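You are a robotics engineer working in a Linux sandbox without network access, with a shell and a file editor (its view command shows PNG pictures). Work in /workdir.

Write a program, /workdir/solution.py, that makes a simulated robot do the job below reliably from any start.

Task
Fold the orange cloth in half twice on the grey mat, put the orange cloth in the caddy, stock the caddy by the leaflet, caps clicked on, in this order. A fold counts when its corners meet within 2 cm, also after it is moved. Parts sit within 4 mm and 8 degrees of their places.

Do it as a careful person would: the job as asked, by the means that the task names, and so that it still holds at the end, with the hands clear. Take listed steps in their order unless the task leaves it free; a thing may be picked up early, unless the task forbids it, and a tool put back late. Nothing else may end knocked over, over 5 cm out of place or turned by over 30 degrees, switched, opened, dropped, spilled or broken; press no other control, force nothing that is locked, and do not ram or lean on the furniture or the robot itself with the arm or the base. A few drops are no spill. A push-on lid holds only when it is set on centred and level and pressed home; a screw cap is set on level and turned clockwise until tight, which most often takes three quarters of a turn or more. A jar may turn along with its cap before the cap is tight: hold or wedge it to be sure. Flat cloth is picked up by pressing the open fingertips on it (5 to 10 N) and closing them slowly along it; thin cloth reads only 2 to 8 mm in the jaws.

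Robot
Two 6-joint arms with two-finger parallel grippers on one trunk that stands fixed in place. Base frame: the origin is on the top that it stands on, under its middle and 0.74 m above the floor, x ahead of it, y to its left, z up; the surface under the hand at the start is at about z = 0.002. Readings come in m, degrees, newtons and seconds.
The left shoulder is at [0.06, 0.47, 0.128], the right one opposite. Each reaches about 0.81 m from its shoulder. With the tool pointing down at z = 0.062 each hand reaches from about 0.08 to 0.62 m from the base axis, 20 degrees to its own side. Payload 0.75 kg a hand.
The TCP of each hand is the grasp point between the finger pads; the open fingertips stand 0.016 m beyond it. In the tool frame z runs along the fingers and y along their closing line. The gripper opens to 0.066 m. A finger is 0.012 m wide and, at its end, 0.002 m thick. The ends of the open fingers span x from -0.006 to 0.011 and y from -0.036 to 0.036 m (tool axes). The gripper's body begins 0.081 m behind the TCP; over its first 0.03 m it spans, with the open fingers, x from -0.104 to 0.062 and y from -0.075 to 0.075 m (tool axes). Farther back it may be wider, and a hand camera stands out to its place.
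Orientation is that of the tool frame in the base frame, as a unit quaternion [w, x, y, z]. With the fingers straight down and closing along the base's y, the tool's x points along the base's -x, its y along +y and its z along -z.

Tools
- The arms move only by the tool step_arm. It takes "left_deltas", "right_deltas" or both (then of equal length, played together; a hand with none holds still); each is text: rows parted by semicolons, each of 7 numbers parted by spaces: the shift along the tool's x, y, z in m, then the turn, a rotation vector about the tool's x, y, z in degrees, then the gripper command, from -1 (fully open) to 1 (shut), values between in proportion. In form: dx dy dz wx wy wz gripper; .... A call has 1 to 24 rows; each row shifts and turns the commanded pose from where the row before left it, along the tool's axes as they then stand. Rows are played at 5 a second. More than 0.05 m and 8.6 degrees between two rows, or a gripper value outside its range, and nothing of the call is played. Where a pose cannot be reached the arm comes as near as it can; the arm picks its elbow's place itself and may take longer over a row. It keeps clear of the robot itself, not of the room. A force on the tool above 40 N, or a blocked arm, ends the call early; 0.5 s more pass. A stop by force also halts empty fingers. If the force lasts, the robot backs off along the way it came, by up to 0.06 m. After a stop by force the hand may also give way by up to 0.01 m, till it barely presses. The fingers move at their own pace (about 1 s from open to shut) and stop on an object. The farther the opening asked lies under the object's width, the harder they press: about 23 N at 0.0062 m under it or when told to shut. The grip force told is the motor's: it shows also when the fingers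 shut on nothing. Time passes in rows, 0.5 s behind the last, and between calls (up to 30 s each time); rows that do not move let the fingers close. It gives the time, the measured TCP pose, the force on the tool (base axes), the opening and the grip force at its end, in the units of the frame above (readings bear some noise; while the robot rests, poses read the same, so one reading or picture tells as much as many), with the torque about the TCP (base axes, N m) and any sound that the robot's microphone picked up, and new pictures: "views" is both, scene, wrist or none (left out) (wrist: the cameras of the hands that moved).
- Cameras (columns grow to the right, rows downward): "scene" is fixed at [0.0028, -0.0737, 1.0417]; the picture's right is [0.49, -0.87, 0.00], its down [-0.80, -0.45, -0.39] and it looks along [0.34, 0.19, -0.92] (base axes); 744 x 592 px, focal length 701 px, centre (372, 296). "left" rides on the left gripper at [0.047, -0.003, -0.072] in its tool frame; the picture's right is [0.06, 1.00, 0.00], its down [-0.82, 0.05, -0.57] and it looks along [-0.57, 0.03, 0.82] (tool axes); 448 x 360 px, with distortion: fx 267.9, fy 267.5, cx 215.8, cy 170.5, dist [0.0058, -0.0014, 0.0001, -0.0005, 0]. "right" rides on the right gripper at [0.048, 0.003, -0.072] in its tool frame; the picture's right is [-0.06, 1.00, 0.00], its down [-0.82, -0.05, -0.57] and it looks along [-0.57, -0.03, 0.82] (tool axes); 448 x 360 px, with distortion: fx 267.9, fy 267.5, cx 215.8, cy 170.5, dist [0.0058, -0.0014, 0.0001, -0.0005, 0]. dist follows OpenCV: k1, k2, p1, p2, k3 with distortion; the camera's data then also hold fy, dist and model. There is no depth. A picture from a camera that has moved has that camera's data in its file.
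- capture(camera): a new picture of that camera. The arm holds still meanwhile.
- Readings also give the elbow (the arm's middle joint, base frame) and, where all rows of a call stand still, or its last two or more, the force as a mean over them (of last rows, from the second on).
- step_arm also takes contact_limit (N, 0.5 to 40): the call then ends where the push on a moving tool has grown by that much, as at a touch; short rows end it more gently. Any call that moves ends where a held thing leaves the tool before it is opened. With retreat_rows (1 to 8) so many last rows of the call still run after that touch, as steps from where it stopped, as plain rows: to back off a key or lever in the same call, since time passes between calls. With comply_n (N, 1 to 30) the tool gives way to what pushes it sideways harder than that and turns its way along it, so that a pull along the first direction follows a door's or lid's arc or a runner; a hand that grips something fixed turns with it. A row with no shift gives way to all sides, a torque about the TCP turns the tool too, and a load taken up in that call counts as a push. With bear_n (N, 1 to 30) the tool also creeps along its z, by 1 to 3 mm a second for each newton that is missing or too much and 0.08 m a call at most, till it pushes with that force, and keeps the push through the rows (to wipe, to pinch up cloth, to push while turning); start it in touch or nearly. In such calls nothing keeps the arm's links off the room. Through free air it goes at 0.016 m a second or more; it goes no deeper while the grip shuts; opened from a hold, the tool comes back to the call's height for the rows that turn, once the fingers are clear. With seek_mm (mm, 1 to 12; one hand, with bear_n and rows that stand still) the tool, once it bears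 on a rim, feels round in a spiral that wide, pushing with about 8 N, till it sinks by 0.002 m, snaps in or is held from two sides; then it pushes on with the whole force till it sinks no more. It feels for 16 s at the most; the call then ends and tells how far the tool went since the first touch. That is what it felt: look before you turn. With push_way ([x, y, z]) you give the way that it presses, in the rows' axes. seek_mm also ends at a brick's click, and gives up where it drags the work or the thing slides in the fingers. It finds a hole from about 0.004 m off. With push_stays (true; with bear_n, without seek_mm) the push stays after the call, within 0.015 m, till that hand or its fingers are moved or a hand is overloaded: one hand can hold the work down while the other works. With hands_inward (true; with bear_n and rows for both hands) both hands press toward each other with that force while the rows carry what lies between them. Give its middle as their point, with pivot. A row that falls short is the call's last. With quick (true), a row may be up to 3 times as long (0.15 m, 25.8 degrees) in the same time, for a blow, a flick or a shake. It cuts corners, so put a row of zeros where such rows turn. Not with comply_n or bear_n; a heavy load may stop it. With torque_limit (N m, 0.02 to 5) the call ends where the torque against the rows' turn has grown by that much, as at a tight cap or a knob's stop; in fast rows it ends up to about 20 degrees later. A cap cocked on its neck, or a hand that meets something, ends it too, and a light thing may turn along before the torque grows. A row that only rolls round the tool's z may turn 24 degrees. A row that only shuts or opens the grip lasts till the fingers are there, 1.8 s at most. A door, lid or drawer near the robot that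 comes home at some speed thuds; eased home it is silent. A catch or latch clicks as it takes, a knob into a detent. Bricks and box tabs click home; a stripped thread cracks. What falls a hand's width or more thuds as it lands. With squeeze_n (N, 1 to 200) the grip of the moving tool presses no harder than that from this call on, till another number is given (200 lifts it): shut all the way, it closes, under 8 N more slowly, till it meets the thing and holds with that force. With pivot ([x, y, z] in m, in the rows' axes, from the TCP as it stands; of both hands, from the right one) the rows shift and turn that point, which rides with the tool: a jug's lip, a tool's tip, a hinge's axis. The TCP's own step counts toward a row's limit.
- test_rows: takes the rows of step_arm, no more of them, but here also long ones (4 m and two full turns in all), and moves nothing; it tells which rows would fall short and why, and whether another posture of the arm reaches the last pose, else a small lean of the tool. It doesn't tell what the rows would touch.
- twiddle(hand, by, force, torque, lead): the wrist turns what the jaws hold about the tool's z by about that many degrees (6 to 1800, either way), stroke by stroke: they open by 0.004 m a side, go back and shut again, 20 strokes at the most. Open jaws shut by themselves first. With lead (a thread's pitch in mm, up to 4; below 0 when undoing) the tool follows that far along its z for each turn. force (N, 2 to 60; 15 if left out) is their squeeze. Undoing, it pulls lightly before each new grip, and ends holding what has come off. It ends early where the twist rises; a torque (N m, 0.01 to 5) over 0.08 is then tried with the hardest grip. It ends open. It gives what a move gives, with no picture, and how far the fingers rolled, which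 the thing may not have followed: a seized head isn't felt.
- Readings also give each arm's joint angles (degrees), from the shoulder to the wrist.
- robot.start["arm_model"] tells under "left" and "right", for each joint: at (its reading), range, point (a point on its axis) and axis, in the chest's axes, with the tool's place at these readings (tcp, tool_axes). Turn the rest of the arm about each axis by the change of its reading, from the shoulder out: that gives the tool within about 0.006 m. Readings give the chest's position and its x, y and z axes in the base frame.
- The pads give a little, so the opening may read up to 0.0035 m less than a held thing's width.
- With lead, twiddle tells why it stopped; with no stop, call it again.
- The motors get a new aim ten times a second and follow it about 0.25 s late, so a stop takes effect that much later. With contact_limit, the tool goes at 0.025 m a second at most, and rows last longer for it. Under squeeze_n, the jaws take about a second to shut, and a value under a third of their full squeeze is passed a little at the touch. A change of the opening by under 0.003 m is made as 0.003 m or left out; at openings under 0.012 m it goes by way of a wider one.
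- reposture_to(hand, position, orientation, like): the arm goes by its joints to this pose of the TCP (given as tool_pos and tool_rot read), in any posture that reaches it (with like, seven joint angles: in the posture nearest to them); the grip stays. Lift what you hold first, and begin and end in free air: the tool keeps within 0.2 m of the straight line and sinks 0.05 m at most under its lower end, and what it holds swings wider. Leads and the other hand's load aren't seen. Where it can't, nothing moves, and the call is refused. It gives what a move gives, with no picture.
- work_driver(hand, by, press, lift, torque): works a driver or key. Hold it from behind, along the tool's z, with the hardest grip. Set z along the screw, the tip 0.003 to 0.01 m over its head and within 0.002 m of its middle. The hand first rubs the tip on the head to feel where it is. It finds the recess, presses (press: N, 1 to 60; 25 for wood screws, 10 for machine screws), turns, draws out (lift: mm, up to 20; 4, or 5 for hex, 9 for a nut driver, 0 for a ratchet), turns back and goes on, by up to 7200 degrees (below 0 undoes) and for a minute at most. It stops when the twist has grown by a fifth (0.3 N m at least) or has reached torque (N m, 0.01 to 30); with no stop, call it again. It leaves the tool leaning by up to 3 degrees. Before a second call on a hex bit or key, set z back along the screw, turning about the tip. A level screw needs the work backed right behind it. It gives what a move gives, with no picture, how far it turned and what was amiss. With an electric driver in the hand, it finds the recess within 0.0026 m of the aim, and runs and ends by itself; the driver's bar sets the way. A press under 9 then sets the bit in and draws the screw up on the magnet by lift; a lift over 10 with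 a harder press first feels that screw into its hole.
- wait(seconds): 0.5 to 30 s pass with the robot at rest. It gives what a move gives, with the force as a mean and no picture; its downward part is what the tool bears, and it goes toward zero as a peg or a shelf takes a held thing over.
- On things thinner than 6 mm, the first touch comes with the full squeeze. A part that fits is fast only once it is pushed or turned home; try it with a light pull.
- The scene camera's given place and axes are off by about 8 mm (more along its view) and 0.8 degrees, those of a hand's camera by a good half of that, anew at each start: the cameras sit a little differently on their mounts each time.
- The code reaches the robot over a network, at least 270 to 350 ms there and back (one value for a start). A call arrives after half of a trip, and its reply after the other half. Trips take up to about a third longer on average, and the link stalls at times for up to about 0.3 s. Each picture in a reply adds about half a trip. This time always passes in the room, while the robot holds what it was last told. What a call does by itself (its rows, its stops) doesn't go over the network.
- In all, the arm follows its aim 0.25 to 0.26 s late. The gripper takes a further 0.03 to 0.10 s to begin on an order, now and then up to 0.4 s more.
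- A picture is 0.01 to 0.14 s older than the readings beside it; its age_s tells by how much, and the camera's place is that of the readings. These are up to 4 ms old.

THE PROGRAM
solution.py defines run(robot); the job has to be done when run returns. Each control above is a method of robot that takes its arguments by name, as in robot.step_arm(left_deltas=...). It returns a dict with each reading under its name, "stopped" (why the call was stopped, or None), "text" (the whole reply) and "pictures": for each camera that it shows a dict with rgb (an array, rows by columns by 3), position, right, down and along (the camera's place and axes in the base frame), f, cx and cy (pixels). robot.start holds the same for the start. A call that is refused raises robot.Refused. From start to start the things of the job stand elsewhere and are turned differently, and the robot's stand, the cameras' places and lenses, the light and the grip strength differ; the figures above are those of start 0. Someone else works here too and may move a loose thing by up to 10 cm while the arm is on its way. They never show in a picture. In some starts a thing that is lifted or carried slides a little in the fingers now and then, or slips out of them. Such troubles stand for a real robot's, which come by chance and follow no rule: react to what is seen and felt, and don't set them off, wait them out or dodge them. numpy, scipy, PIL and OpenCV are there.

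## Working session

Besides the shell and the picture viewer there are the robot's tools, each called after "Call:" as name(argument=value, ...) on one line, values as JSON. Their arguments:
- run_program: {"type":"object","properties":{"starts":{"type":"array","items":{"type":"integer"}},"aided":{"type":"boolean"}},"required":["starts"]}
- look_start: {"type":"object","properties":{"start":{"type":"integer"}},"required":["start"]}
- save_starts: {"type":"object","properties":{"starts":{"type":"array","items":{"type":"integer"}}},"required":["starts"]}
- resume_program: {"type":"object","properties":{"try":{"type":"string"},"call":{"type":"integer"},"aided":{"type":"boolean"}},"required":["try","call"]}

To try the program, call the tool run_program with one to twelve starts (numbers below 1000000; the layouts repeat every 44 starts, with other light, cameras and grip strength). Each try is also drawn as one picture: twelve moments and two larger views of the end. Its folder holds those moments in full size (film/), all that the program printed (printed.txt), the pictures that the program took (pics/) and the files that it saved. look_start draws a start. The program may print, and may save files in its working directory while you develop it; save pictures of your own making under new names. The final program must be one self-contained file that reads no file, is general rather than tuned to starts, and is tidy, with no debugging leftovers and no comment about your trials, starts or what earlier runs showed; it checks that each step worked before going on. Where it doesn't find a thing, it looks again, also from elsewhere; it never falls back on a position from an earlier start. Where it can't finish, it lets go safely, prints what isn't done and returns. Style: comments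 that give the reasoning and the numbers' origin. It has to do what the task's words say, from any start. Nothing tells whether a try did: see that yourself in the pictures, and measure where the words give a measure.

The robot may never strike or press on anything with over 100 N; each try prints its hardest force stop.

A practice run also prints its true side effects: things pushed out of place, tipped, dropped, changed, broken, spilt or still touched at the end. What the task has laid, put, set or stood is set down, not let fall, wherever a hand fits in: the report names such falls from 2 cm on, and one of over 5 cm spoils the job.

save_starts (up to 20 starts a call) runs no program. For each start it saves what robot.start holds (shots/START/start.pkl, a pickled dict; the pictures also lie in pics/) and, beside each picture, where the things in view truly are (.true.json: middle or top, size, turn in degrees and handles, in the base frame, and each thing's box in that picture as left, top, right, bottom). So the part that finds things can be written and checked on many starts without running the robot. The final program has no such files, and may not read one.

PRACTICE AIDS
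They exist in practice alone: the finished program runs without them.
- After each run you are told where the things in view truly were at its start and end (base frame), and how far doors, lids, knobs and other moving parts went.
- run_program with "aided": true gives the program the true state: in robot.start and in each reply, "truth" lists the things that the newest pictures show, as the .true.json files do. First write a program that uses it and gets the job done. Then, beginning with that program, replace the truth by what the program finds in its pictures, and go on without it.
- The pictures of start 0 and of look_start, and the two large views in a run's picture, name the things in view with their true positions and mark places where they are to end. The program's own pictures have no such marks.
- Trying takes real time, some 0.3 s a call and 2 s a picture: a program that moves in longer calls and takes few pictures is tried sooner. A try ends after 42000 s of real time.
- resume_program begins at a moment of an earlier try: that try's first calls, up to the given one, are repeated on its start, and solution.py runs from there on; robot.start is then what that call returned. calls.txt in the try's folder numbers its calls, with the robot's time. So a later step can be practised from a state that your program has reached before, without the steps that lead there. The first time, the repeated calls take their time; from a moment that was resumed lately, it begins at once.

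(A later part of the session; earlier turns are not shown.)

View /workdir/dev/v/a.png

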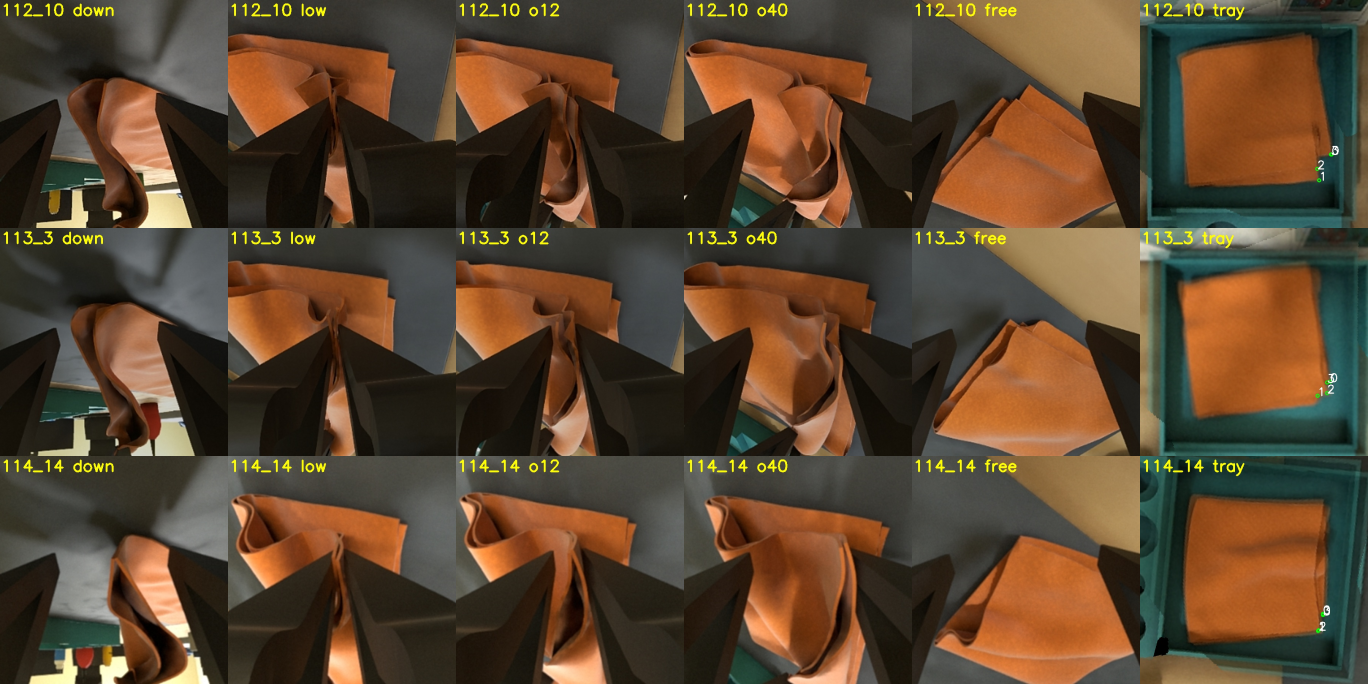

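```bash
cd /workdir && wc -l src/*.py && cat src/g_fold.py
```

```text
   171 src/a_kin.py
   475 src/b_view.py
   216 src/c_arm.py
   168 src/d_room.py
   180 src/e_find.py
   165 src/f_sheet.py
   203 src/g_cloth.py
   356 src/g_fold.py
   322 src/h_stock.py
  2256 total
# ---------------------------------------------------------------------------------------------
# Spreading and folding
# ---------------------------------------------------------------------------------------------

def spread(arms, room, sheet, handled):
    """Hang the cloth by two neighbouring corners and lay it out, so that it trails as it lay.

    Gives the way that it was laid, 1 for ahead and -1 for back, or 0 if no such corners are in reach.
    handled: where the last tries pinched it or left its held corners; others are tried first.
    """
    options = []
    for doubt, ends in sheet.hems():
        for (left, right), way in zip(itertools.permutations(ends), (-1, 1)):
            turn = abs(wrap(heading(left[0] - right[0]) - 90))
            again = [sum(norm(corner - p) < 0.03 for p in handled) for corner, _, _ in ends]
            if turn < 100:
                options.append((doubt + turn / 10 + 30 * sum(again) + 150 * min(again), way, {"left": left, "right": right}))
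    for doubt, way, corners in sorted((option for option in options if option[0] < 330), key=lambda option: option[0])[:6]:
        # The hem is held a little taut, and laid 0.02 beyond its place, which the tug takes back.
        ends = {side: work_place(room.world) + [way * (SIDE / 2 + 0.02), sign * (SIDE / 2 - 0.007), 0]
                for side, sign in zip(SHOULDER, (1, -1))}
        choices = {side: corner_choices(at_height(p, CLOTH_Z), along, across) for side, (p, along, across) in corners.items()}
        turns = {side: wrap(along - corners[side][1]) for side, along in zip(SHOULDER, (-90, 90))}
        plan = plan_laying(room, choices, PINCH, ends, turns, 90 - 90 * way, glide(SIDE - 0.03, 0.04))
        if plan:
            dbg_pair(doubt, corners, way)  #DBG
            if take(arms, sheet, plan[0], PINCH):
                lay(arms, plan, 0.034)
                handled[:] = ends.values()
            else:
                handled += [corner for corner, _, _ in corners.values()]
            return way
    return 0


def toss(arms, room, sheet, count):
    """Hang the cloth by one point and draw it out over the mat, which turns other corners up."""
    place = work_place(room.world)
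    points = [sheet.rim[k] + toward(inward) * 0.03 for _, k, inward in sheet.peaks()[:4]] + [sheet.middle]
    for way, p, side in itertools.product(np.roll([-60, 70, -90, 40], -count), points, ("right", "left")):
        choices = [(0, at_height(p, CLOTH_Z), (yaw, lean, 0)) for yaw in range(-180, 180, 20) for lean in LEANS]
        plan = plan_laying(room, {side: choices}, PINCH, {side: place + toward(way) * 0.13}, {side: 0}, way, glide(0.28, 0))
        if plan:
            dbg("## toss", side)  #DBG
            if take(arms, sheet, plan[0], PINCH):
                lay(arms, plan, 0.034)
            return
    raise Trouble("the cloth lies out of reach")


def tug(arms, room, sheet, way):
    """Draw the cloth by two corners ahead (way 1) or back (-1); that unrolls the hem which trails.

    Shut fingertips do it by friction, as a pinch would roll another hem. They also go apart as far
    as the corners are short of the cloth's width. Says whether the corners are in reach.
    """
    frame = sheet.frame(0)
    outward = {"left": 90 - 45 * way, "right": 45 * way - 90}
    corners = {side: sheet.nearest(frame[k] + toward(outward[side]) * 0.02)
               for side, k in zip(SHOULDER, (0, 3) if way > 0 else (1, 2))}
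    across = corners["left"] - corners["right"]
    apart = unit(across) * np.clip(SIDE + 0.001 - norm(across), 0, 0.03) / 2
    stance = best_stance(room, {side: [(0, at_height(p - toward(outward[side]) * 0.016, CLOTH_Z), (yaw, lean, 0))
                                       for yaw in range(0, 360, 20) for lean in LEANS]
                                for side, p in corners.items()}, 0, (0, 0.05))
    dbg_plan([stance])  #DBG
    if stance and come_down(arms, sheet, stance, 0):
        # The stroke takes them 0.02 past the work place, which keeps them short of the parts.
        ahead = work_place(room.world)[0] - np.mean([p[0] for p in corners.values()])
        stroke = np.clip(SIDE / 2 + 0.02 + way * ahead, 0.025, 0.065)
        tracks = arms.track({side: [shifted(arms, side, toward(0) * way * stroke + apart * sign)]
                             for side, sign in zip(SHOULDER, (1, -1))}, 0.008)
        arms.play({side: [(arms.joints(side), 0)] * 4 + track + track[-1:] for side, track in tracks.items()}, bear_n=4)
        rise(arms, stance)
    return bool(stance)


def strip_places(world):
    """Frames where the strip may be laid, the best first.

    Both hands have to reach its far end, so it lies as far left as it may: on the mat, and with
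    room for a finger between the far end of its crease and the caddy.
    """
    mat = world.pose("mat")[0]
    edge = mat[1] + MAT_HALF[0] - 0.006
    for way, less in sorted(itertools.product((84, 78, 90, 72, 96), np.arange(0, 0.06, 0.008)),
                            key=lambda option: abs(option[0] - 83) + 400 * option[1]):
        length, width = toward(way - 90) * SIDE, toward(way) * (SIDE / 2 + 0.005)
        frame = np.array([width, 0 * width, length, length + width])
        ahead = mat[0] - MAT_HALF[1] + 0.016 - frame[:, 0].min()
        left = min(edge - frame[:, 1].max(), min(0.015, caddy_side(world) - 0.056) - frame[3, 1])
        yield frame + [ahead, left - less, MAT_TOP]


def fold_first(arms, room, sheet):
    """Both ends of the crease to be are pinched, so that the cloth hangs doubled, and it is laid down so."""
    frame = sheet.frame(0)
    # The near half comes to lie on top, and would come out 0.006 too long if pinched at the middle.
    points = {side: (frame[near] + frame[far]) / 2 + unit(frame[near] - frame[far]) * 0.003
              for side, near, far in (("left", 1, 0), ("right", 2, 3))}
    choices = {}
    for side, other in itertools.permutations(points):
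        inward = heading(points[other] - points[side])
        edge = sheet.edge(points[side] + toward(inward) * 0.05, inward + 180)
        choices[side] = edge_choices(at_height(edge, CLOTH_Z), inward)
    line = choices["left"][0][1] - choices["right"][0][1]
    for strip in strip_places(room.world):
        along, across = strip_axes(strip)
        if not all(plan_second(room, strip + [0.004, off, 0]) for off in (0.006, -0.006)):
            continue
        turn = wrap(heading(along) - heading(line))
        middle = (strip[0] + strip[3]) / 2 - across * 0.015     # the crease falls beyond the fingers
        ends = {side: middle + sign * along * norm(line) / 2 for side, sign in zip(SHOULDER, (1, -1))}
        plan = plan_laying(room, choices, PINCH, ends, dict.fromkeys(SHOULDER, turn), heading(across), glide(SIDE / 2, 0.05))
        if plan:
            dbg("## way", round(heading(across)), (strip[[0, 3], :2] * 1e3).round().astype(int).tolist())  #DBG
            if take(arms, sheet, plan[0], PINCH, at_hems=True):
                lay(arms, plan)
            return
    raise Trouble("there is no room to fold the cloth")


GU=.029;GV=.032;LV=.042;PAT=.018;CZ=.015;CI=.04;CO=.005;RZ=.018


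def strip_axes(frame):
    """Along the strip toward the robot, and across it from the hems to the crease."""
    near_crease, near_hems, far_hems, far_crease = frame
    return unit(near_hems - far_hems + near_crease - far_crease), unit(near_crease - near_hems + far_crease - far_hems)


def plan_page(room, frame):
    """Routes on which the hands turn the strip's far half over like a page, or None.

    The right one banks, so that what it holds is nearly turned over, and the left one tilts away
    from it as the parts leave room. They stop short by as much cloth as lies in and round their fingers.
    """
    def usable(side, pose):
        return reachable(side, *pose) and room.clearance(pose, 0.04) > 0.012

    def beside(other, back, z, ahead):
        tip = at_height(frame[0] - across * 0.012 - along * back, z)
        tilts = sorted(itertools.product(range(0, 41, 8), range(2, 45, 8)), key=lambda t: t[0] + abs(t[1] - 35))
        poses = (tip_pose(tip, (heading(-along), ahead - less, -tilt)) for less, tilt in tilts)
        return next((pose for pose in poses if usable("left", pose) and hands_gap({"left": pose, "right": other}) > 0.012), None)

    along, across = strip_axes(frame)
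    for bank, lean in ((40, 0), (36, 5), (30, 10)):
        right = [tip_pose(at_height(frame[1] + across * GU - along * back, z), (heading(across), lean + more, -bank * share))
                 for back, z, more, share in ((0.21, 0.06, 28, -0.25), (0.16, 0.088, 24, 0), (0.115, 0.085, 18, 0.35),
                                              (0.07, 0.055, 6, 0.85), (GV + 0.005, 0.03, 0, 1), (GV, RZ, 0, 1))]
        if all(usable("right", pose) for pose in right):
            left = [beside(other, *stop) for other, stop in zip(right, (
                (0.185, 0.074, 15), (0.15, 0.083, 8), (0.11, 0.08, 0), (0.07, 0.054, -4), (LV + 0.005, 0.031, -5), (LV, 0.02, -5)))]
            if all(left):
                return {"left": left, "right": right}
    return None


def plan_second(room, frame):
    """The left hand's stance at the far end of the crease, and the routes of plan_page(); or None."""
    along, across = strip_axes(frame)
    # The crease is a loop about 0.01 high, which the views from the hems' side show 0.004 too far out.
    choices = [(2 * off + 1000 * inset + 3 * max(0, bank - 6), frame[3] + along * inset - across * 0.004, (heading(-along) - off, lean, -bank))
               for inset in (0.01, 0.02) for off in (0, 10, 20, 30) for lean in range(0, 46, 5) for bank in (0, 6, 12, 18)]
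    stance = best_stance(room, {"left": choices}, NIP, (0, 0.05))
    page = stance and plan_page(room, frame)
    dbg_second(stance, page)  #DBG
    return page and (stance, page)


def wall_route(frame, stance, turned):
    """The left hand's arc about the diagonal from the far hems' corner, to 5 degrees past upright."""
    along, across = strip_axes(frame)
    diagonal, outward = unit(along + across), unit(across - along)
    tip = stance[0] - across * NIP / 2 + along * 0.005
    foot = frame[2] + diagonal * ((tip - frame[2]) @ diagonal)
    radius = (tip - foot) @ outward - 0.008     # the cloth bends round rather than sharply
    route = [tip_pose(at_height(tip, 0.018), stance[1])]
    for angle, (_, R) in zip(np.radians(np.linspace(25, 95, 5)), between("left", route[0], turned, np.linspace(0.2, 1, 5))):
        route.append((foot + radius * (outward * np.cos(angle) + UP * np.sin(angle)) - R @ TIP, R))
    return route


def clamp_wall(arms, frame):
    """Lower the right hand's jaws round the wall near its foot, and shut them. Says whether they hold two layers.

    The inner finger must not touch what lies on the mat, or it drags the upper layer along.
    """
    along, across = strip_axes(frame)
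    diagonal, foot = unit(along + across), frame[2] + unit(along - across) * CO
    for inset in (CI, CI + 0.008):
        outside, stance = ({"right": (foot + diagonal * way, (heading(diagonal), 35, 0))} for way in (0.006, inset))
        arms.jaws["right"] = 0.05
        arms.move("right", raised(outside, 0.07)["right"], rest=1)
        arms.move("right", raised(stance, CZ + 0.014)["right"], step=0.01, rest=1)
        arms.settle(raised(stance, CZ + 0.008), 0.002, 2)
        arms.move("right", raised(stance, CZ)["right"], rest=1)
        dbg_snap(arms, "down"); dbg_rel(arms, "down")  #DBG
        arms.set_jaws({"right": 0}, squeeze_n=20)
        dbg("pinch", arms.opening("left"), arms.opening("right")); dbg_rel(arms, "shut")  #DBG
        if arms.opening("right") > 0.0018:
            return True
        arms.set_jaws({"right": 0.05}, rows=2)
    rise(arms, ["right"], 0.15)
    return False


def fold_second(arms, room, sheet):
    """A pinch takes only the layer on top. So the left hand lifts the far end by the crease, till it
    stands like a wall along a diagonal; there the right hand can take both layers by their faces."""
    frame = sheet.frame(FOLD_WAY) + UP * MAT_TOP
    along, across = strip_axes(frame)
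    dbg_rel(arms, "start", heading(across))  #DBG
    plan = plan_second(room, frame)
    if not plan:
        return
    stance, page = plan
    dbg_plan([stance])  #DBG
    arms.jaws["right"] = 0.05
    travel(arms, {"right": tip_pose(at_height(frame[2], SAFE_Z), (heading(along + across), 35, 0))})
    if not come_down(arms, sheet, stance, NIP, 0.005):
        return
    if not nip(arms, "left", -across):
        return let_go(arms, stance)
    wall = wall_route(frame, stance["left"], page["left"][0])
    arms.move("left", wall[0], rest=1)
    arms.move("left", *wall[1:], step=0.01, rest=1)
    if not (holds_cloth(arms, "left") and clamp_wall(arms, frame)):
        arms.move("left", *wall[-2::-1], step=0.01)
        return let_go(arms, stance)
    arms.move_all({side: route[:-1] for side, route in page.items()}, step=0.012, rest=1)
    arms.move_all({side: route[-1:] for side, route in page.items()}, step=0.006, rest=1)
    dbg_rel(arms, "low"); dbg_snap(arms, "low"); dbg("pinch", [arms.opening(s) for s in SHOULDER], arms.tip("right")[2].round(4))  #DBG

    # Half-open jaws would drag the flap along. They open wide, with the lower finger staying where it is.
    arms.set_jaws({"left": NIP, "right": 0.012})
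    dbg_more(arms, "o12")  #DBG
    track = arms.track({"right": [shifted(arms, "right", unit(UP - along) * 0.013)]}, 0.0045)["right"]
    arms.play({"right": [(joints, opening) for (joints, _), opening in zip(track + track[-1:], np.linspace(0.012, 0.04, len(track) + 1))]})
    dbg_more(arms, "o40")  #DBG
    arms.move_all({"left": [shifted(arms, "left", UP * z) for z in (0.02, 0.05, 0.12)],
                   "right": [shifted(arms, "right", along * way + UP * z) for way, z in ((0.03, 0), (0.035, 0.03), (0.02, 0.06))]}, step=0.01)
    dbg_rel(arms, "laid")  #DBG
    stance = {"right": (frame[1] + unit(across - along) * PAT, (heading(across - along), 0, 0))}
    arms.jaws["right"] = 0.016
    travel(arms, {"left": PARKED["left"], **raised(stance, 0.05)})
    lower(arms, stance, 0.008)
    arms.play({"right": [(arms.joints("right"), 0.016)] * 8}, **downward(arms, "right"))
    rise(arms, stance)
    dbg_rel(arms, "patted")  #DBG


def flaws(sheet, way, length, width):
    """How far the sides are off a rectangle's, and how far its corners lie off the outline."""
    sides, gaps = sheet.shape(way)
    return sides - [length, width, length, width], gaps


def is_flat(sheet):
    sides, gaps = flaws(sheet, 0, SIDE, SIDE)
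    return sheet.area > 0.98 and np.abs(sides - 0.002).max() < 0.007 and gaps.max() < 0.008


def is_strip(sheet):
    sides, gaps = flaws(sheet, FOLD_WAY, SIDE / 2 + 0.003, SIDE)
    return 0.48 < sheet.area < 0.57 and np.abs(sides - [0, 0.004, 0, 0.004]).max() < 0.018 and gaps.max() < 0.017


def is_packet(sheet):
    sides, gaps = flaws(sheet, FOLD_WAY, SIDE / 2, SIDE / 2)
    return 0.23 < sheet.area < 0.3 and np.abs(sides).max() < 0.014 and gaps.max() < 0.014


def flatten(arms, room, count):
    """Spread and tug the cloth till it lies flat and square. Gives it as it then lies."""
    way, areas, handled = 0, [], []
    for _ in range(14):
        sheet = look_at_cloth(arms)
        dbg_look(arms, sheet, 0)  #DBG
        if is_flat(sheet):
            return sheet
        # Tugs go to and fro, the first against the way it was laid, as long as two of them gain anything.
        areas.append(sheet.area)
        if way and sheet.area > 0.86 and (len(areas) < 4 or len(areas) < 6 and areas[-1] > areas[-3] + 0.015):
            way = -way
            if tug(arms, room, sheet, way):
                continue
        way, areas = spread(arms, room, sheet, handled), []
        if not way:
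            toss(arms, room, sheet, next(count))
    raise Trouble("the cloth could not be spread")


def is_stowed(sheet, world):
    """Whether it lies within the tray's walls, still about a quarter of the cloth in size."""
    beyond = np.abs(world.own("caddy", sheet.rim) - TRAY_MIDDLE)[:, :2] - TRAY_HALF
    dbg("beyond", beyond.max(0))  #DBG
    return beyond.max() < 0.01 and 0.19 < sheet.area < 0.31


SH_=.065;SO=.032


def stow(arms, room, sheet):
    """Draw the packet over the tray's wall by the corner where both creases meet.

    Hung up it would curl into a cone, in which the layers part; trailing low they keep together.
    It meets the wall corner first, so that its sides ride up, and swings in line inside the tray.
    """
    _, free, _, closed = sheet.frame(FOLD_WAY)
    trail, tray = heading(closed - free), room.world.point("caddy", TRAY_MIDDLE)
    inward = 90 + wrap(heading(room.world.pose("caddy")[1][:, 0]), 90)
    choices = [(0, at_height(closed - toward(trail) * 0.01, MAT_TOP), (trail + flip, lean, 0)) for flip in (90, -90) for lean in LEANS]
    stops = [at_height(closed - toward(trail) * 0.03, SH_)]
    stops += [at_height(tray + rot_z(inward) @ [ahead, left, 0], z) for ahead, left, z in (
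        (-0.15, SO + 0.008, SH_), (-0.07, SO + 0.004, SH_), (0, SO, SH_ - 0.005), (0.034, -0.014, 0.045), (0.059, -0.056, 0.016))]
    for stance in good_stances(room, {"left": choices}, WIDE_NIP, (0, 0.05)):
        plan, lag = [stance], trail
        for before, tip in zip([stops[0], *stops], stops):
            # The wrist follows the packet, which swings in like a trailer on a bar of 0.12.
            step = at_height(tip - before, 0)
            lag += wrap(heading(step) - lag) * (1 - np.exp(-norm(step) / 0.12))
            plan.append(plan[-1] and carried(room, plan[-1], {"left": tip}, {"left": stance["left"][1][0] + lag - trail}))
        dbg_plan(plan)  #DBG
        if plan[-1]:
            break
    else:
        raise Trouble("there is no way to draw the cloth into the caddy")
    travel(arms, {"right": PARKED["right"]})
    if come_down(arms, sheet, stance, WIDE_NIP, 0.006):
        if nip(arms, "left", -toward(trail)):
            dbg("pinch", arms.opening("left"))  #DBG
            for place in plan[1:]:
                arms.move("left", tip_pose(*place["left"]), step=0.01)
                dbg_trail(arms)  #DBG
        let_go(arms, stance)


def fold_and_stow(arms, room):
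    """Each step starts from what a look finds; after a poor one the cloth is spread out again."""
    count = itertools.count()
    for _ in range(1):
        sheet = flatten(arms, room, count)
        for lies_ready, step in ((is_flat, fold_first), (is_strip, fold_second), (is_packet, stow)):
            for _ in range(3):
                if lies_ready(sheet):
                    step(arms, room, sheet)
                    sheet = look_at_cloth(arms, step is stow)
                    dbg_look(arms, sheet, [fold_first, fold_second, stow].index(step) + 1)  #DBG
                    if step is fold_second: dbg_ends(arms, sheet.frame(FOLD_WAY)[1:2], [FOLD_WAY - 45], 'free')  #DBG
                    if step is stow and is_stowed(sheet, room.world):
                        return
        break  #DBG
        toss(arms, room, sheet, next(count))
    raise Trouble("the cloth is not folded and in the caddy")
```

```bash
cd /workdir && cat src/g_cloth.py && cat dev/x38.py && cat dev/hook.py && cat dev/build.py
```

```text
# ---------------------------------------------------------------------------------------------
# Handling the cloth
# ---------------------------------------------------------------------------------------------

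PINCH = 0.032       # a narrower pinch raises too low a pleat to hold
NIP = 0.026         # wide enough to straddle a crease
WIDE_NIP = 0.04     # and the corner of a packet
FOLD_WAY = 84       # about the heading that the first crease faces; both hands then reach both of its ends
LEANS = range(-30, 46, 5)
BANKS = (0, -15, 15, -30, 30, -45, 45)


def raised(stance, z):
    """Poses with the lowest corner of the fingertips, which are 0.01 wide, at this height."""
    return {side: tip_pose(at_height(tip, z + 0.005 * abs(np.sin(np.radians(angles[1])))), angles)
            for side, (tip, angles) in stance.items()}


def one_step(poses):
    return {side: [pose] for side, pose in poses.items()}


def shifted(arms, side, shift):
    p, R = arms.pose(side)
    return p + shift, R


def rise(arms, sides, height=0.05):
    return arms.move_all({side: [shifted(arms, side, UP * 0.02), shifted(arms, side, UP * height)]
                          for side in sides}, step=0.012)


def downward(arms, side, force=5):
    """The options with which a call presses straight down; 5 N take hold of cloth."""
    return {"bear_n": force, "push_way": (-arms.pose(side)[1][2]).round(4).tolist()}


def lower(arms, stance, top):
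    """Bring the fingertips to just over the cloth; the arms are too stiff to go further unfelt."""
    arms.move_all(one_step(raised(stance, top + 0.012)), step=0.01, rest=1)
    arms.settle(raised(stance, top + 0.008), 0.0015)
    arms.move_all(one_step(raised(stance, top + 0.004)), rest=1)


def come_down(arms, sheet, stance, opening, top=CLOTH_Z, at_hems=False):
    """Lower the hands after a close look. Gives the stance as that mends it, or None if the cloth is gone.

    Only hands at a flat hem are mended: the camera looks aslant, and so misplaces what is raised.
    """
    arms.jaws.update(dict.fromkeys(stance, opening))
    travel(arms, raised(stance, top + 0.05), look=True)
    mended = {}
    for side, (tip, angles) in stance.items():
        view = arms.view(side)
        shift = sheet.shift_in(view, tip) if at_hems else 0
        if shift is None or not sheet.still_in(view, tip):
            dbg("## GONE")  #DBG
            return None
        mended[side] = tip + shift, angles
    lower(arms, mended, top)
    return mended


def holds_cloth(arms, side):
    """One layer reads 0.0012, a pleat 0.002 and more, and empty fingers less than 0.0005."""
    return arms.opening(side) > 0.001


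def pinch(arms, side, place, inward, top, attempts=3):
    """Press and shut the lowered fingers. Where the edge slides out of them, they try further in."""
    (tip, angles), opening = place, arms.jaws[side]
    for attempt in range(attempts):
        if attempt:
            arms.jaws[side] = opening
            rise(arms, [side], 0.025)
            lower(arms, {side: (tip + toward(inward) * 0.003 * attempt, angles)}, top)
        arms.play({side: [(arms.joints(side), opening)] * 5}, squeeze_n=200, **downward(arms, side))
        # Under a limit to their squeeze the jaws shut within the one row.
        arms.play({side: [(arms.joints(side), 0)]}, squeeze_n=20, **downward(arms, side))
        dbg("pinch", side, arms.opening(side))  #DBG
        if holds_cloth(arms, side):
            return True
    return False


def nip(arms, side, inward):
    """Take a crease that the lowered fingers straddle. Says whether they hold it.

    The hand goes inward as the jaws close, so the finger on the cloth stays put and drags no layer
    over another. It starts a row ahead, as the arm follows later than the jaws.
    """
    wide = arms.jaws[side]
    arms.play({side: [(arms.joints(side), wide)] * 5}, squeeze_n=200, **downward(arms, side, 3))
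    track = arms.track({side: [shifted(arms, side, inward * (wide / 2 + 0.001))]}, 0.0036)[side]
    openings = np.linspace(wide, 0.013, len(track))
    arms.play({side: [(joints, opening) for (joints, _), opening in zip(track, openings)]}, **downward(arms, side, 3))
    arms.play({side: [(arms.joints(side), 0)]}, squeeze_n=20, **downward(arms, side, 3))
    return holds_cloth(arms, side)


def lift(arms, stance):
    """Lift the pinched cloth a little. Says whether all hands hold it; if not, all let go."""
    if all(holds_cloth(arms, side) for side in stance):
        arms.move_all(one_step(raised(stance, 0.04)), step=0.008, tied=True)
        if all(holds_cloth(arms, side) for side in stance):
            return True
    dbg("## MISS", [arms.opening(side) for side in stance])  #DBG
    arms.move_all(one_step(raised(stance, 0.014)), step=0.008, tied=True)
    let_go(arms, stance)
    return False


def take(arms, sheet, stance, opening, top=CLOTH_Z, at_hems=False):
    """Come down, pinch and lift. Says whether all hands hold the cloth."""
    stance = come_down(arms, sheet, stance, opening, top, at_hems)
    if not stance:
        return False
    for side, place in stance.items():
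        pinch(arms, side, place, heading(sheet.middle - place[0]), top)
    return lift(arms, stance)


def let_go(arms, sides, opening=0.026):
    arms.set_jaws(dict.fromkeys(sides, opening), rows=2)
    rise(arms, sides)


def swung(before, after):
    """Routes from stance to stance. Two hands go round their middle, which keeps the cloth taut."""
    steps = np.linspace(0, 1, 7)
    routes = {side: between(side, tip_pose(*before[side]), tip_pose(*after[side]), steps) for side in after}
    if len(routes) == 2:
        tips = [np.array([p + R @ TIP for p, R in routes[side]]) for side in SHOULDER]
        lines = tips[0] - tips[1]
        slack = (np.linspace(norm(lines[0]), norm(lines[-1]), len(steps)) - norm(lines))[:, None] * unit(lines)
        for side, sign in zip(SHOULDER, (1, -1)):
            routes[side] = [(p + sign * gap / 2, R) for (p, R), gap in zip(routes[side], slack)]
    return {side: route[1:] for side, route in routes.items()}


def lay(arms, plan, opening=0.026):
    """Follow a plan of plan_laying() and let go. If one hand loses the cloth, the other lays it down."""
    paces = [(0.015, 2), (0.015, 4)] + [(0.012, 0)] * (len(plan) - 4) + [(0.006, 1)]   # the rests calm its swing
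    for k, (step, rest) in enumerate(paces, 1):
        routes = swung(plan[1], plan[2]) if k == 2 else {side: [tip_pose(*place)] for side, place in plan[k].items()}
        if not (arms.move_all(routes, step=step, rest=rest, tied=True)
                or arms.move_all({side: route[-1:] for side, route in routes.items()}, step=step, rest=rest, tied=True)):
            dbg("## STOP", arms.reply["stopped"])  #DBG
            break
        dbg_leg(arms, k)  #DBG
    dbg("laid with", [arms.opening(side) for side in plan[0]], [arms.reply[side + "_contact_force"] for side in plan[0]])  #DBG
    let_go(arms, plan[0], opening)


def corner_choices(corner, along, across):
    """Pinches at a corner with the pleat along one edge, so that it sends no wave into the cloth."""
    tip = corner + toward(along) * 0.009 + toward(across) * (PINCH / 2 + 0.004)
    return [(2 * abs(off), tip, (along + flip + off, lean, 0))
            for flip in (0, 180) for off in range(-48, 49, 8) for lean in LEANS]


def edge_choices(edge, inward):
    """Pinches whose pleat runs inward from an edge."""
    return [(3 * abs(off), edge + toward(inward) * 0.01, (inward + flip + off, lean, 0))
            for flip in (0, 180) for off in (0, -6, 6, -12, 12) for lean in LEANS]


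def carried(room, before, tips, yaws):
    """The next stance: at these places, at about these yaws and tilted as need be.

    No wrist may pass the end of its range: it would roll back the long way and wring the cloth.
    """
    choices = {}
    for side, (_, (yaw, *tilt)) in before.items():
        roll = wrist_roll(side, before[side]) - (yaws[side] - yaw)
        places = [(2 * abs(off) + np.hypot(lean - tilt[0], bank - tilt[1]), tips[side], (yaws[side] + off, lean, bank))
                  for off in (0, -12, 12, -24, 24) for lean in LEANS for bank in {tilt[1], *BANKS}]
        choices[side] = [choice for choice in places if abs(wrist_roll(side, choice[1:]) - roll) < 130]
    return best_stance(room, choices, 0)


def glide(length, drag):
    """Stops (way still to go, height) that brush a hanging cloth's hem on the mat and lay it down.

    The hands go further than they sink, by drag, which sweeps the hem back and pulls it straight.
    """
    return [(length + drag, length + 0.02), (length - 0.025, length - 0.03), (0.012, 0.03), (0, 0.014)]


def plan_laying(room, choices, opening, ends, turns, way, stops):
    """Stances that pinch the cloth, lift it straight up, turn it and go along way to the ends, or None."""
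    for stance in good_stances(room, choices, opening, (0, 0.05)):
        yaws = {side: angles[0] for side, (_, angles) in stance.items()}
        legs = [({side: at_height(tip, stops[0][1]) for side, (tip, _) in stance.items()}, yaws)]
        legs += [({side: at_height(end - toward(way) * back, z) for side, end in ends.items()},
                  {side: yaws[side] + turns[side] for side in stance}) for back, z in stops]
        plan = [stance]
        for tips, turned in legs:
            plan.append(plan[-1] and carried(room, plan[-1], tips, turned))
        dbg_plan(plan)  #DBG
        if plan[-1]:
            return plan
    return None
def main(robot):
    globals().update(variant(VARS));MORE[0]=1
    arms,e=dbg_resume(robot);room=Room(arms.world)
    sh=look_at_cloth(arms);dbg_corners(arms)
    if sh.area>.8:fold_first(arms,room,sh);sh=look_at_cloth(arms);dbg_look(arms,sh,1)
    if sh.area>.4:fold_second(arms,room,sh);sh=look_at_cloth(arms);dbg_look(arms,sh,2);dbg_ends(arms,sh.frame(FOLD_WAY)[1:2],[FOLD_WAY-45],'free')
    stow(arms,room,sh);sh=look_at_cloth(arms,True);dbg_look(arms,sh,3)
VARS=[dict(CI=.032,CZ=.012,GU=.022,GV=.028,RZ=.016)]
# ---- dev only ----
import pickle, os, sys, time, traceback
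np.set_printoptions(precision=4, suppress=True, linewidth=220)
LOG = []; TAG = ['']; OFF = [0]
def dbg(*a):
    with open('dbg.txt', 'a') as f: print(*a, file=f)
def dbg_tag(t): TAG[0] = t; dbg('##', t)
def dbg_img(name, im):
    os.makedirs('dbg', exist_ok=True); cv2.imwrite('dbg/%03d_%s.jpg' % (len(LOG) - 1, name), im)
def dbg_move(arms, tracks, options):
    r = arms.reply; LOG[-1][1]['_state'] = arms.world.state.copy()
    extra = [l for l in r['text'].split('\n') if not l.startswith(('left_', 'right_', 'chest', 'left joints', 'right joints', 'time_s', 'truth', 'stops so far'))]
    g=hands_gap({s:arms.pose(s) for s in SHOULDER})
    if g<.012:dbg('## GAP %.0f'%(g*1e3))
    for s in tracks:
        dbg('%3d %4.0f' % (len(LOG) - 1, r['time_s']), s[0], 'n%d' % len(tracks[s]), np.round(arms.tip(s), 4), 'e', np.round(difference(arms.pose(s), arms.world.tool_pose(s, tracks[s][-1][0])), 1), 'F', r[s + '_contact_force'], 'op', r[s + '_opening'], r[s + '_grasp_force'], options or '', str(extra)[:300] if extra else '')
def dbg_truth(name):
    for _, r in LOG[::-1]:
        for t in r.get('truth', []):
            if t['name'] == name: return t
class Rec:
    def __init__(s, robot):
        s.r = robot; s.start = robot.start; s.Refused = robot.Refused; LOG.append(('start', dict(robot.start)))
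    def __getattr__(s, name):
        def f(**k):
            r = getattr(s.r, name)(**k); d = dict(r); d['_call'] = (name, k); LOG.append((TAG[0], d)); return r
        return f
def dbg_key(r): return tuple(np.round(np.r_[r['time_s'], r['left_tool_pos'], r['right_tool_pos']], 4).tolist())
def dbg_save(name, arms, **extra):
    """state for resuming at the present call"""
    a = {k: v for k, v in vars(arms).items() if k not in ('robot', 'world', 'reply')}
    pickle.dump((dbg_key(arms.reply), dict(vars(arms.world)), a, extra), open('state_%s_%d.pkl' % (name, OFF[0] + len(LOG) - 1), 'wb'))
    dbg('saved', name, OFF[0] + len(LOG) - 1, arms.reply['time_s'])
def dbg_resume(robot):
    """arms, extra for a resumed try, or None"""
    import glob
    if robot.start['time_s'] == 0: return None
    key = np.array(dbg_key(robot.start)); best = None
    for f in glob.glob('/workdir/runs/*/state_*.pkl'):
        try: k, w, a, extra = pickle.load(open(f, 'rb'))
        except Exception: continue
        d = np.abs(np.array(k) - key) @ np.r_[0.001, np.ones(6)]
        if best is None or d < best[0]: best = d, f, w, a, extra
    d, f, w, a, extra = best; dbg('resumed', f, d); OFF[0] = int(f[:-4].split('_')[-1])
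    world = World(); vars(world).update(w); arms = Arms(robot, world); vars(arms).update({k: v for k, v in a.items() if k not in ('told', 'lead')})
    return arms, extra
def dbg_begin(robot):
    got = dbg_resume(robot)
    if got: return got[0]
    arms = Arms(robot, World()); survey(arms); w = arms.world
    for s in SHOULDER: dbg(s, np.round(w.arm(s), 1))
    for t, n in (('mat', 'grey mat'), ('caddy', 'teal cleaning caddy')): dbg(t, w.pose(t)[0], heading(w.pose(t)[1][:, 0]), dbg_truth(n))
    dbg_save('survey', arms); return arms
def dev_run(robot, main):
    try: main(Rec(robot))
    except Exception: dbg(traceback.format_exc()); print(traceback.format_exc().split("\n")[-2][-120:])
    finally:
        for _, r in LOG:
            if 'pictures' in r: r['pictures'] = {c: {**P, 'rgb': None, 'png': cv2.imencode('.png', P['rgb'])[1]} for c, P in r['pictures'].items()}
        pickle.dump(LOG, open('log.pkl', 'wb'))
LIKE = []
def dbg_like(*a): LIKE.append(a)
SH=dict(zip(['bottle','blower','tube','pot','blue cap','black cap','lid'],['white spray bottle','red air blower','yellow swab tube','green putty pot','blue bottle cap','black tube cap','green pot lid']))
def dbg_name(): return os.getcwd().split('/')[-1].replace('start','')
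def dbg_part(v,poses,tag):
    if not LOG:return
    im=cv2.resize(np.ascontiguousarray(v.rgb[...,::-1]),None,fx=2,fy=2,interpolation=cv2.INTER_CUBIC)
    P=[PARTS[n].outline(v,p)[0] for n,p in poses]+[v.world.point('caddy',e.at) for e in(CADDY_EDGES,RIM_EDGES)];P=np.vstack(P)
    for p in v.pixels(P)[v.depth(P)>.02]:cv2.circle(im,tuple(np.clip((p+.5)*2-.5,-1e4,1e4).round().astype(int).tolist()),2,(255,0,255),-1)
    cv2.putText(im,dbg_name()+' %d '%(len(LOG)-1)+tag,(3,40),0,1.4,(0,255,255),3);dbg_img('P_'+tag.replace(' ',''),im)
def dbg_lost(arms,name,load):
    dbg('## LOST',name,'held' if load else 'pick',arms.reply['stopped'])
    if 'truth' in LOG[0][1]:arms.robot.capture(camera='scene');dbg(dbg_truth(SH[name]))
def dbg_result(arms,room,name):
    if 'truth' not in LOG[0][1]:return
    arms.robot.capture(camera='left');t=dbg_truth(SH[name]);c=dbg_truth('teal cleaning caddy');own=(np.array(t['centre'])-c['centre'])@rot_z(c['yaw'])
    dbg('## RESULT',name,((np.r_[own[:2],t['foot_top_z'][0]]-room.stocked[name])*1e3).round(1),t['tilt'],'caddy',c['centre'][:2],c['yaw'])
def dbg_held(arms,load,own=None):
    v=arms.view('left');dbg_part(v,[(load.name,load.pose(v.tool))],'held '+load.name)
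    if 'truth' not in LOG[0][1]:return
    t=dbg_truth(SH[load.name]);c=dbg_truth('teal cleaning caddy');f=load.pose(arms.pose('left'))[0]
    tp=arms.world.point('caddy',(at_height(np.array(t['centre'])-c['centre'],0))@rot_z(c['yaw']))
    d=(at_height(tp,t['foot_top_z'][0])-f)@arms.pose('left')[1]
    dbg('true',(d*1e3).round(1),t['tilt'],'' if own is None else ('off',((tp-arms.world.point('caddy',own))@arms.pose('left')[1]*1e3)[:2].round(1).tolist()))
def dbg_at(arms,load,aim,f=''):
    dbg("at",f,((load.pose(arms.pose(HAND))[0]-aim)@arms.pose(HAND)[1]*[1e3,1e3,-1e3]).round(1),arms.reply["left_contact_force"][2],(arms.reply["stopped"] or "")[:12],arms.snaps)
HEMS=[]
def dbg_hem(e,d):HEMS.append((e,d))
VIEWS=[[]];CORN=[None]
def dbg_views(v):VIEWS[0]=v
def dbg_shift(arms):
    t=dbg_truth('grey mat');p,R=arms.world.pose('mat');A=rot_z(wrap(heading(R[:,0])-90,180))
    return lambda q:at_height(p+A@(np.array(q)-t['top']),q[2])
def dbg_corners(arms):
    t=dbg_truth('orange cloth')
    if not t:return np.zeros((0,3))
    f=dbg_shift(arms);c=CORN[0]=np.array([f(q) for q in t['own_corners']])
    dbg('cloth',(c*1e3).round().astype(int).tolist(),t['lies_open'],t['top_z'],'sides',(norm(c-np.roll(c,1,0))*1e3).round().astype(int),'diag',(norm(c[:2]-c[2:])*1e3).round().astype(int))
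    return c
def dbg_pair(d,corners,way=0):
    c=CORN[0];f=lambda p:'?' if c is None else (lambda d:str(d.argmin()) if d.min()<.012 else '%d~'%d.argmin() if d.min()<.03 else 'x')(norm(c[:,:2]-p[:2]))
    dbg('## pair','%d%s'%(d,'b' if way<0 else 'f'),'-'.join(f(v[0]) for v in corners.values()))
def dbg_plan(x):dbg('plan',[{s[0]:np.round(np.r_[st[s][0][:2]*1e3,wrap(st[s][1][0]),st[s][1][1:]]).astype(int).tolist() for s in st} if st else None for st in x])
def dbg_look(arms,sh,folds,way=None):
    tag=['heap' if len([1 for t,_ in LOG if t])==0 else 'laid','strip','packet','tray'][folds];dbg_tag(tag);c=dbg_corners(arms)
    sides,gaps=sh.shape([0,FOLD_WAY,FOLD_WAY,FOLD_WAY][folds]);m=''
    if len(c) and folds:
        D=norm(c[:,None]-c);m='MIS %d'%(1e3*(np.sort(D,1)[:,1].max() if folds==1 else D.max()))
    dbg('sheet %s %.3f'%(tag,sh.area),(sides*1e3).round().astype(int).tolist(),(gaps*1e3).round().astype(int).tolist(),m,'unseen',sh.unseen)
    dbg_sheet(sh,c,tag,.19 if folds<2 else .12);dbg_save(tag,arms)
def dbg_sheet(sh,c,tag,half=.19):
    cell=half/300;u=np.arange(half,-half,-cell)[:600];m=sh.middle;X,Y=np.meshgrid(m[0]+u,m[1]+u,indexing='ij');P=np.stack([X,Y,X*0+.004],-1)
    acc=np.zeros((600,600,3));n=np.zeros((600,600,1))
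    for v in VIEWS[0]:
        px=v.pixels(P).astype(np.float32);im=cv2.remap(np.ascontiguousarray(v.rgb[...,::-1]),px[...,0],px[...,1],cv2.INTER_CUBIC);s=v.sees(P)[...,None];acc+=im*s;n+=s
    im=(acc/np.maximum(n,1)).astype(np.uint8);f=lambda p:(int((m[1]+half-p[1])/cell),int((m[0]+half-p[0])/cell))
    for k,p in enumerate(c):cv2.circle(im,f(p),4,(0,255,0),2);cv2.putText(im,str(k),f(p),0,1,(255,255,255),2)
    cv2.putText(im,dbg_name()+' '+tag,(3,40),0,1.4,(0,255,255),3);dbg_img('S_'+tag,im)

FILM=[0]
def dbg_leg(arms,k):
    if not FILM[0]:return
    r=arms.robot.capture(camera='scene');P=r['pictures']['scene'];t=dbg_truth('orange cloth');c=np.array(t['own_corners']);D=norm(c[:,None]-c)
    m=np.array(t['centre'])-P['position'];u=int(P['cx']+P['f']*(m@P['right'])/(m@P['along']));v=int(P['cy']+P['f']*(m@P['down'])/(m@P['along']))
    im=np.pad(P['rgb'][...,::-1],((200,200),(200,200),(0,0)))[v+90:v+310,u+90:u+310];im=cv2.resize(np.ascontiguousarray(im),(600,600),interpolation=cv2.INTER_CUBIC)
    cv2.putText(im,'leg%d %d'%(k,D.max()*1e3),(3,40),0,1.4,(0,255,255),3);dbg_img('S_leg',im);dbg('leg',k,(c*1e3).round().astype(int).tolist(),[(arms.tip(s)*1e3).round().astype(int).tolist() for s in SHOULDER])
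def variant(V):
    """next variant of a batch of resumes"""
    try:k=int(open('/workdir/dev/count').read())
    except Exception:k=0
    open('/workdir/dev/count','w').write(str(k+1));dbg('pinch variant',V[k%len(V)]);return V[k%len(V)]

def dbg_snap(arms,name,side='right'):
    im=cv2.resize(np.ascontiguousarray(arms.view(side).rgb[0:300,70:370,::-1]),(600,600),interpolation=cv2.INTER_CUBIC);cv2.putText(im,dbg_name()+' '+name,(3,40),0,1.4,(0,255,255),3);dbg_img('T_'+name.replace(' ',''),im)
REL={}
def dbg_rel(arms,tag,inward=None):
    """corners as upper 1, lower 1, lower 2, upper 2: outward, along, up"""
    if 'truth' not in LOG[0][1]:return
    arms.robot.capture(camera='scene');c=np.array(dbg_truth('orange cloth')['own_corners'])
    if inward is not None:REL['u']=-toward(inward)
    u=REL['u'];v=np.cross(UP,u)
    if tag=='start':
        a=[k for k in range(4) if c[k]@v>c.mean(0)@v];pairs=[(k,[j for j in((k+1)%4,(k-1)%4) if j not in a][0]) for k in a];pairs.sort(key=lambda p:-c[list(p),2].sum()-.3*(c[list(p)]@u).sum())
        REL['k']=[pairs[0][0],pairs[1][0],pairs[1][1],pairs[0][1]]
    c=c[REL['k']]
    if inward is not None:REL['o']=c[1:3].mean(0)
    o=REL['o'];dbg('rel',tag,(np.c_[(c-o)@u,(c-o)@v,c[:,2]]*1e3).round().astype(int).tolist())
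def dbg_ends(arms,points,ways,tag):
    for p,way in zip(points,ways):
        R=tool_rot(way,0);cam=at_height(p,.13)-toward(way)*.045;pose=cam-R@[.047,0,-.072],R;arms.jaws['right']=FULL_OPENING
        if reachable('right',*pose):
            travel(arms,{'right':pose},look=True);dbg_snap(arms,tag);LOG[-1][1]['_end']=(tag,p,way)

def dbg_second(st,page):
    f=lambda R:'%d/%d'%(np.degrees(np.arcsin(R[0,2])),np.degrees(np.arcsin(R[1,2])))
    dbg('theta',st and [int(wrap(a)) for a in st['left'][1]],page and ' '.join(f(R) for _,R in page['left'])+' R '+f(page['right'][-1][1]))

MORE=[0]
def dbg_more(arms,tag):
    if MORE[0]:dbg_rel(arms,tag);dbg_snap(arms,tag)
def dbg_trail(arms):
    if not MORE[0]:return
    arms.robot.capture(camera='scene');c=np.array(dbg_truth('orange cloth')['own_corners']);dbg('pinch trail',int(heading(arms.tip('left')-c.mean(0))),int(1e3*norm(c[:,None]-c).max()))
"""build.py dev [experiment.py] | final | lib"""
import sys,glob,re
parts=[open(f).read().rstrip('\n')+'\n' for f in sorted(glob.glob('/workdir/src/*.py'))]
src='\n\n'.join(parts)
if sys.argv[1]=='final':
    src='\n'.join(l for l in src.split('\n') if not l.rstrip().endswith('#DBG'))
    assert 'dbg' not in src.lower()
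    open('/workdir/solution.py','w').write(src)
else:
    src=src.replace('def run(robot):','def main(robot):')+'\n\n'+open('/workdir/dev/hook.py').read()
    open('/workdir/dev/lib.py','w').write(src)
    if sys.argv[1]=='dev':
        if len(sys.argv)>2:src+='\n\n'+open(sys.argv[2]).read()
        src+='\n\ndef run(robot):\n    dev_run(robot, main)\n'
        open('/workdir/solution.py','w').write(src)
compile(src,'s','exec')
```

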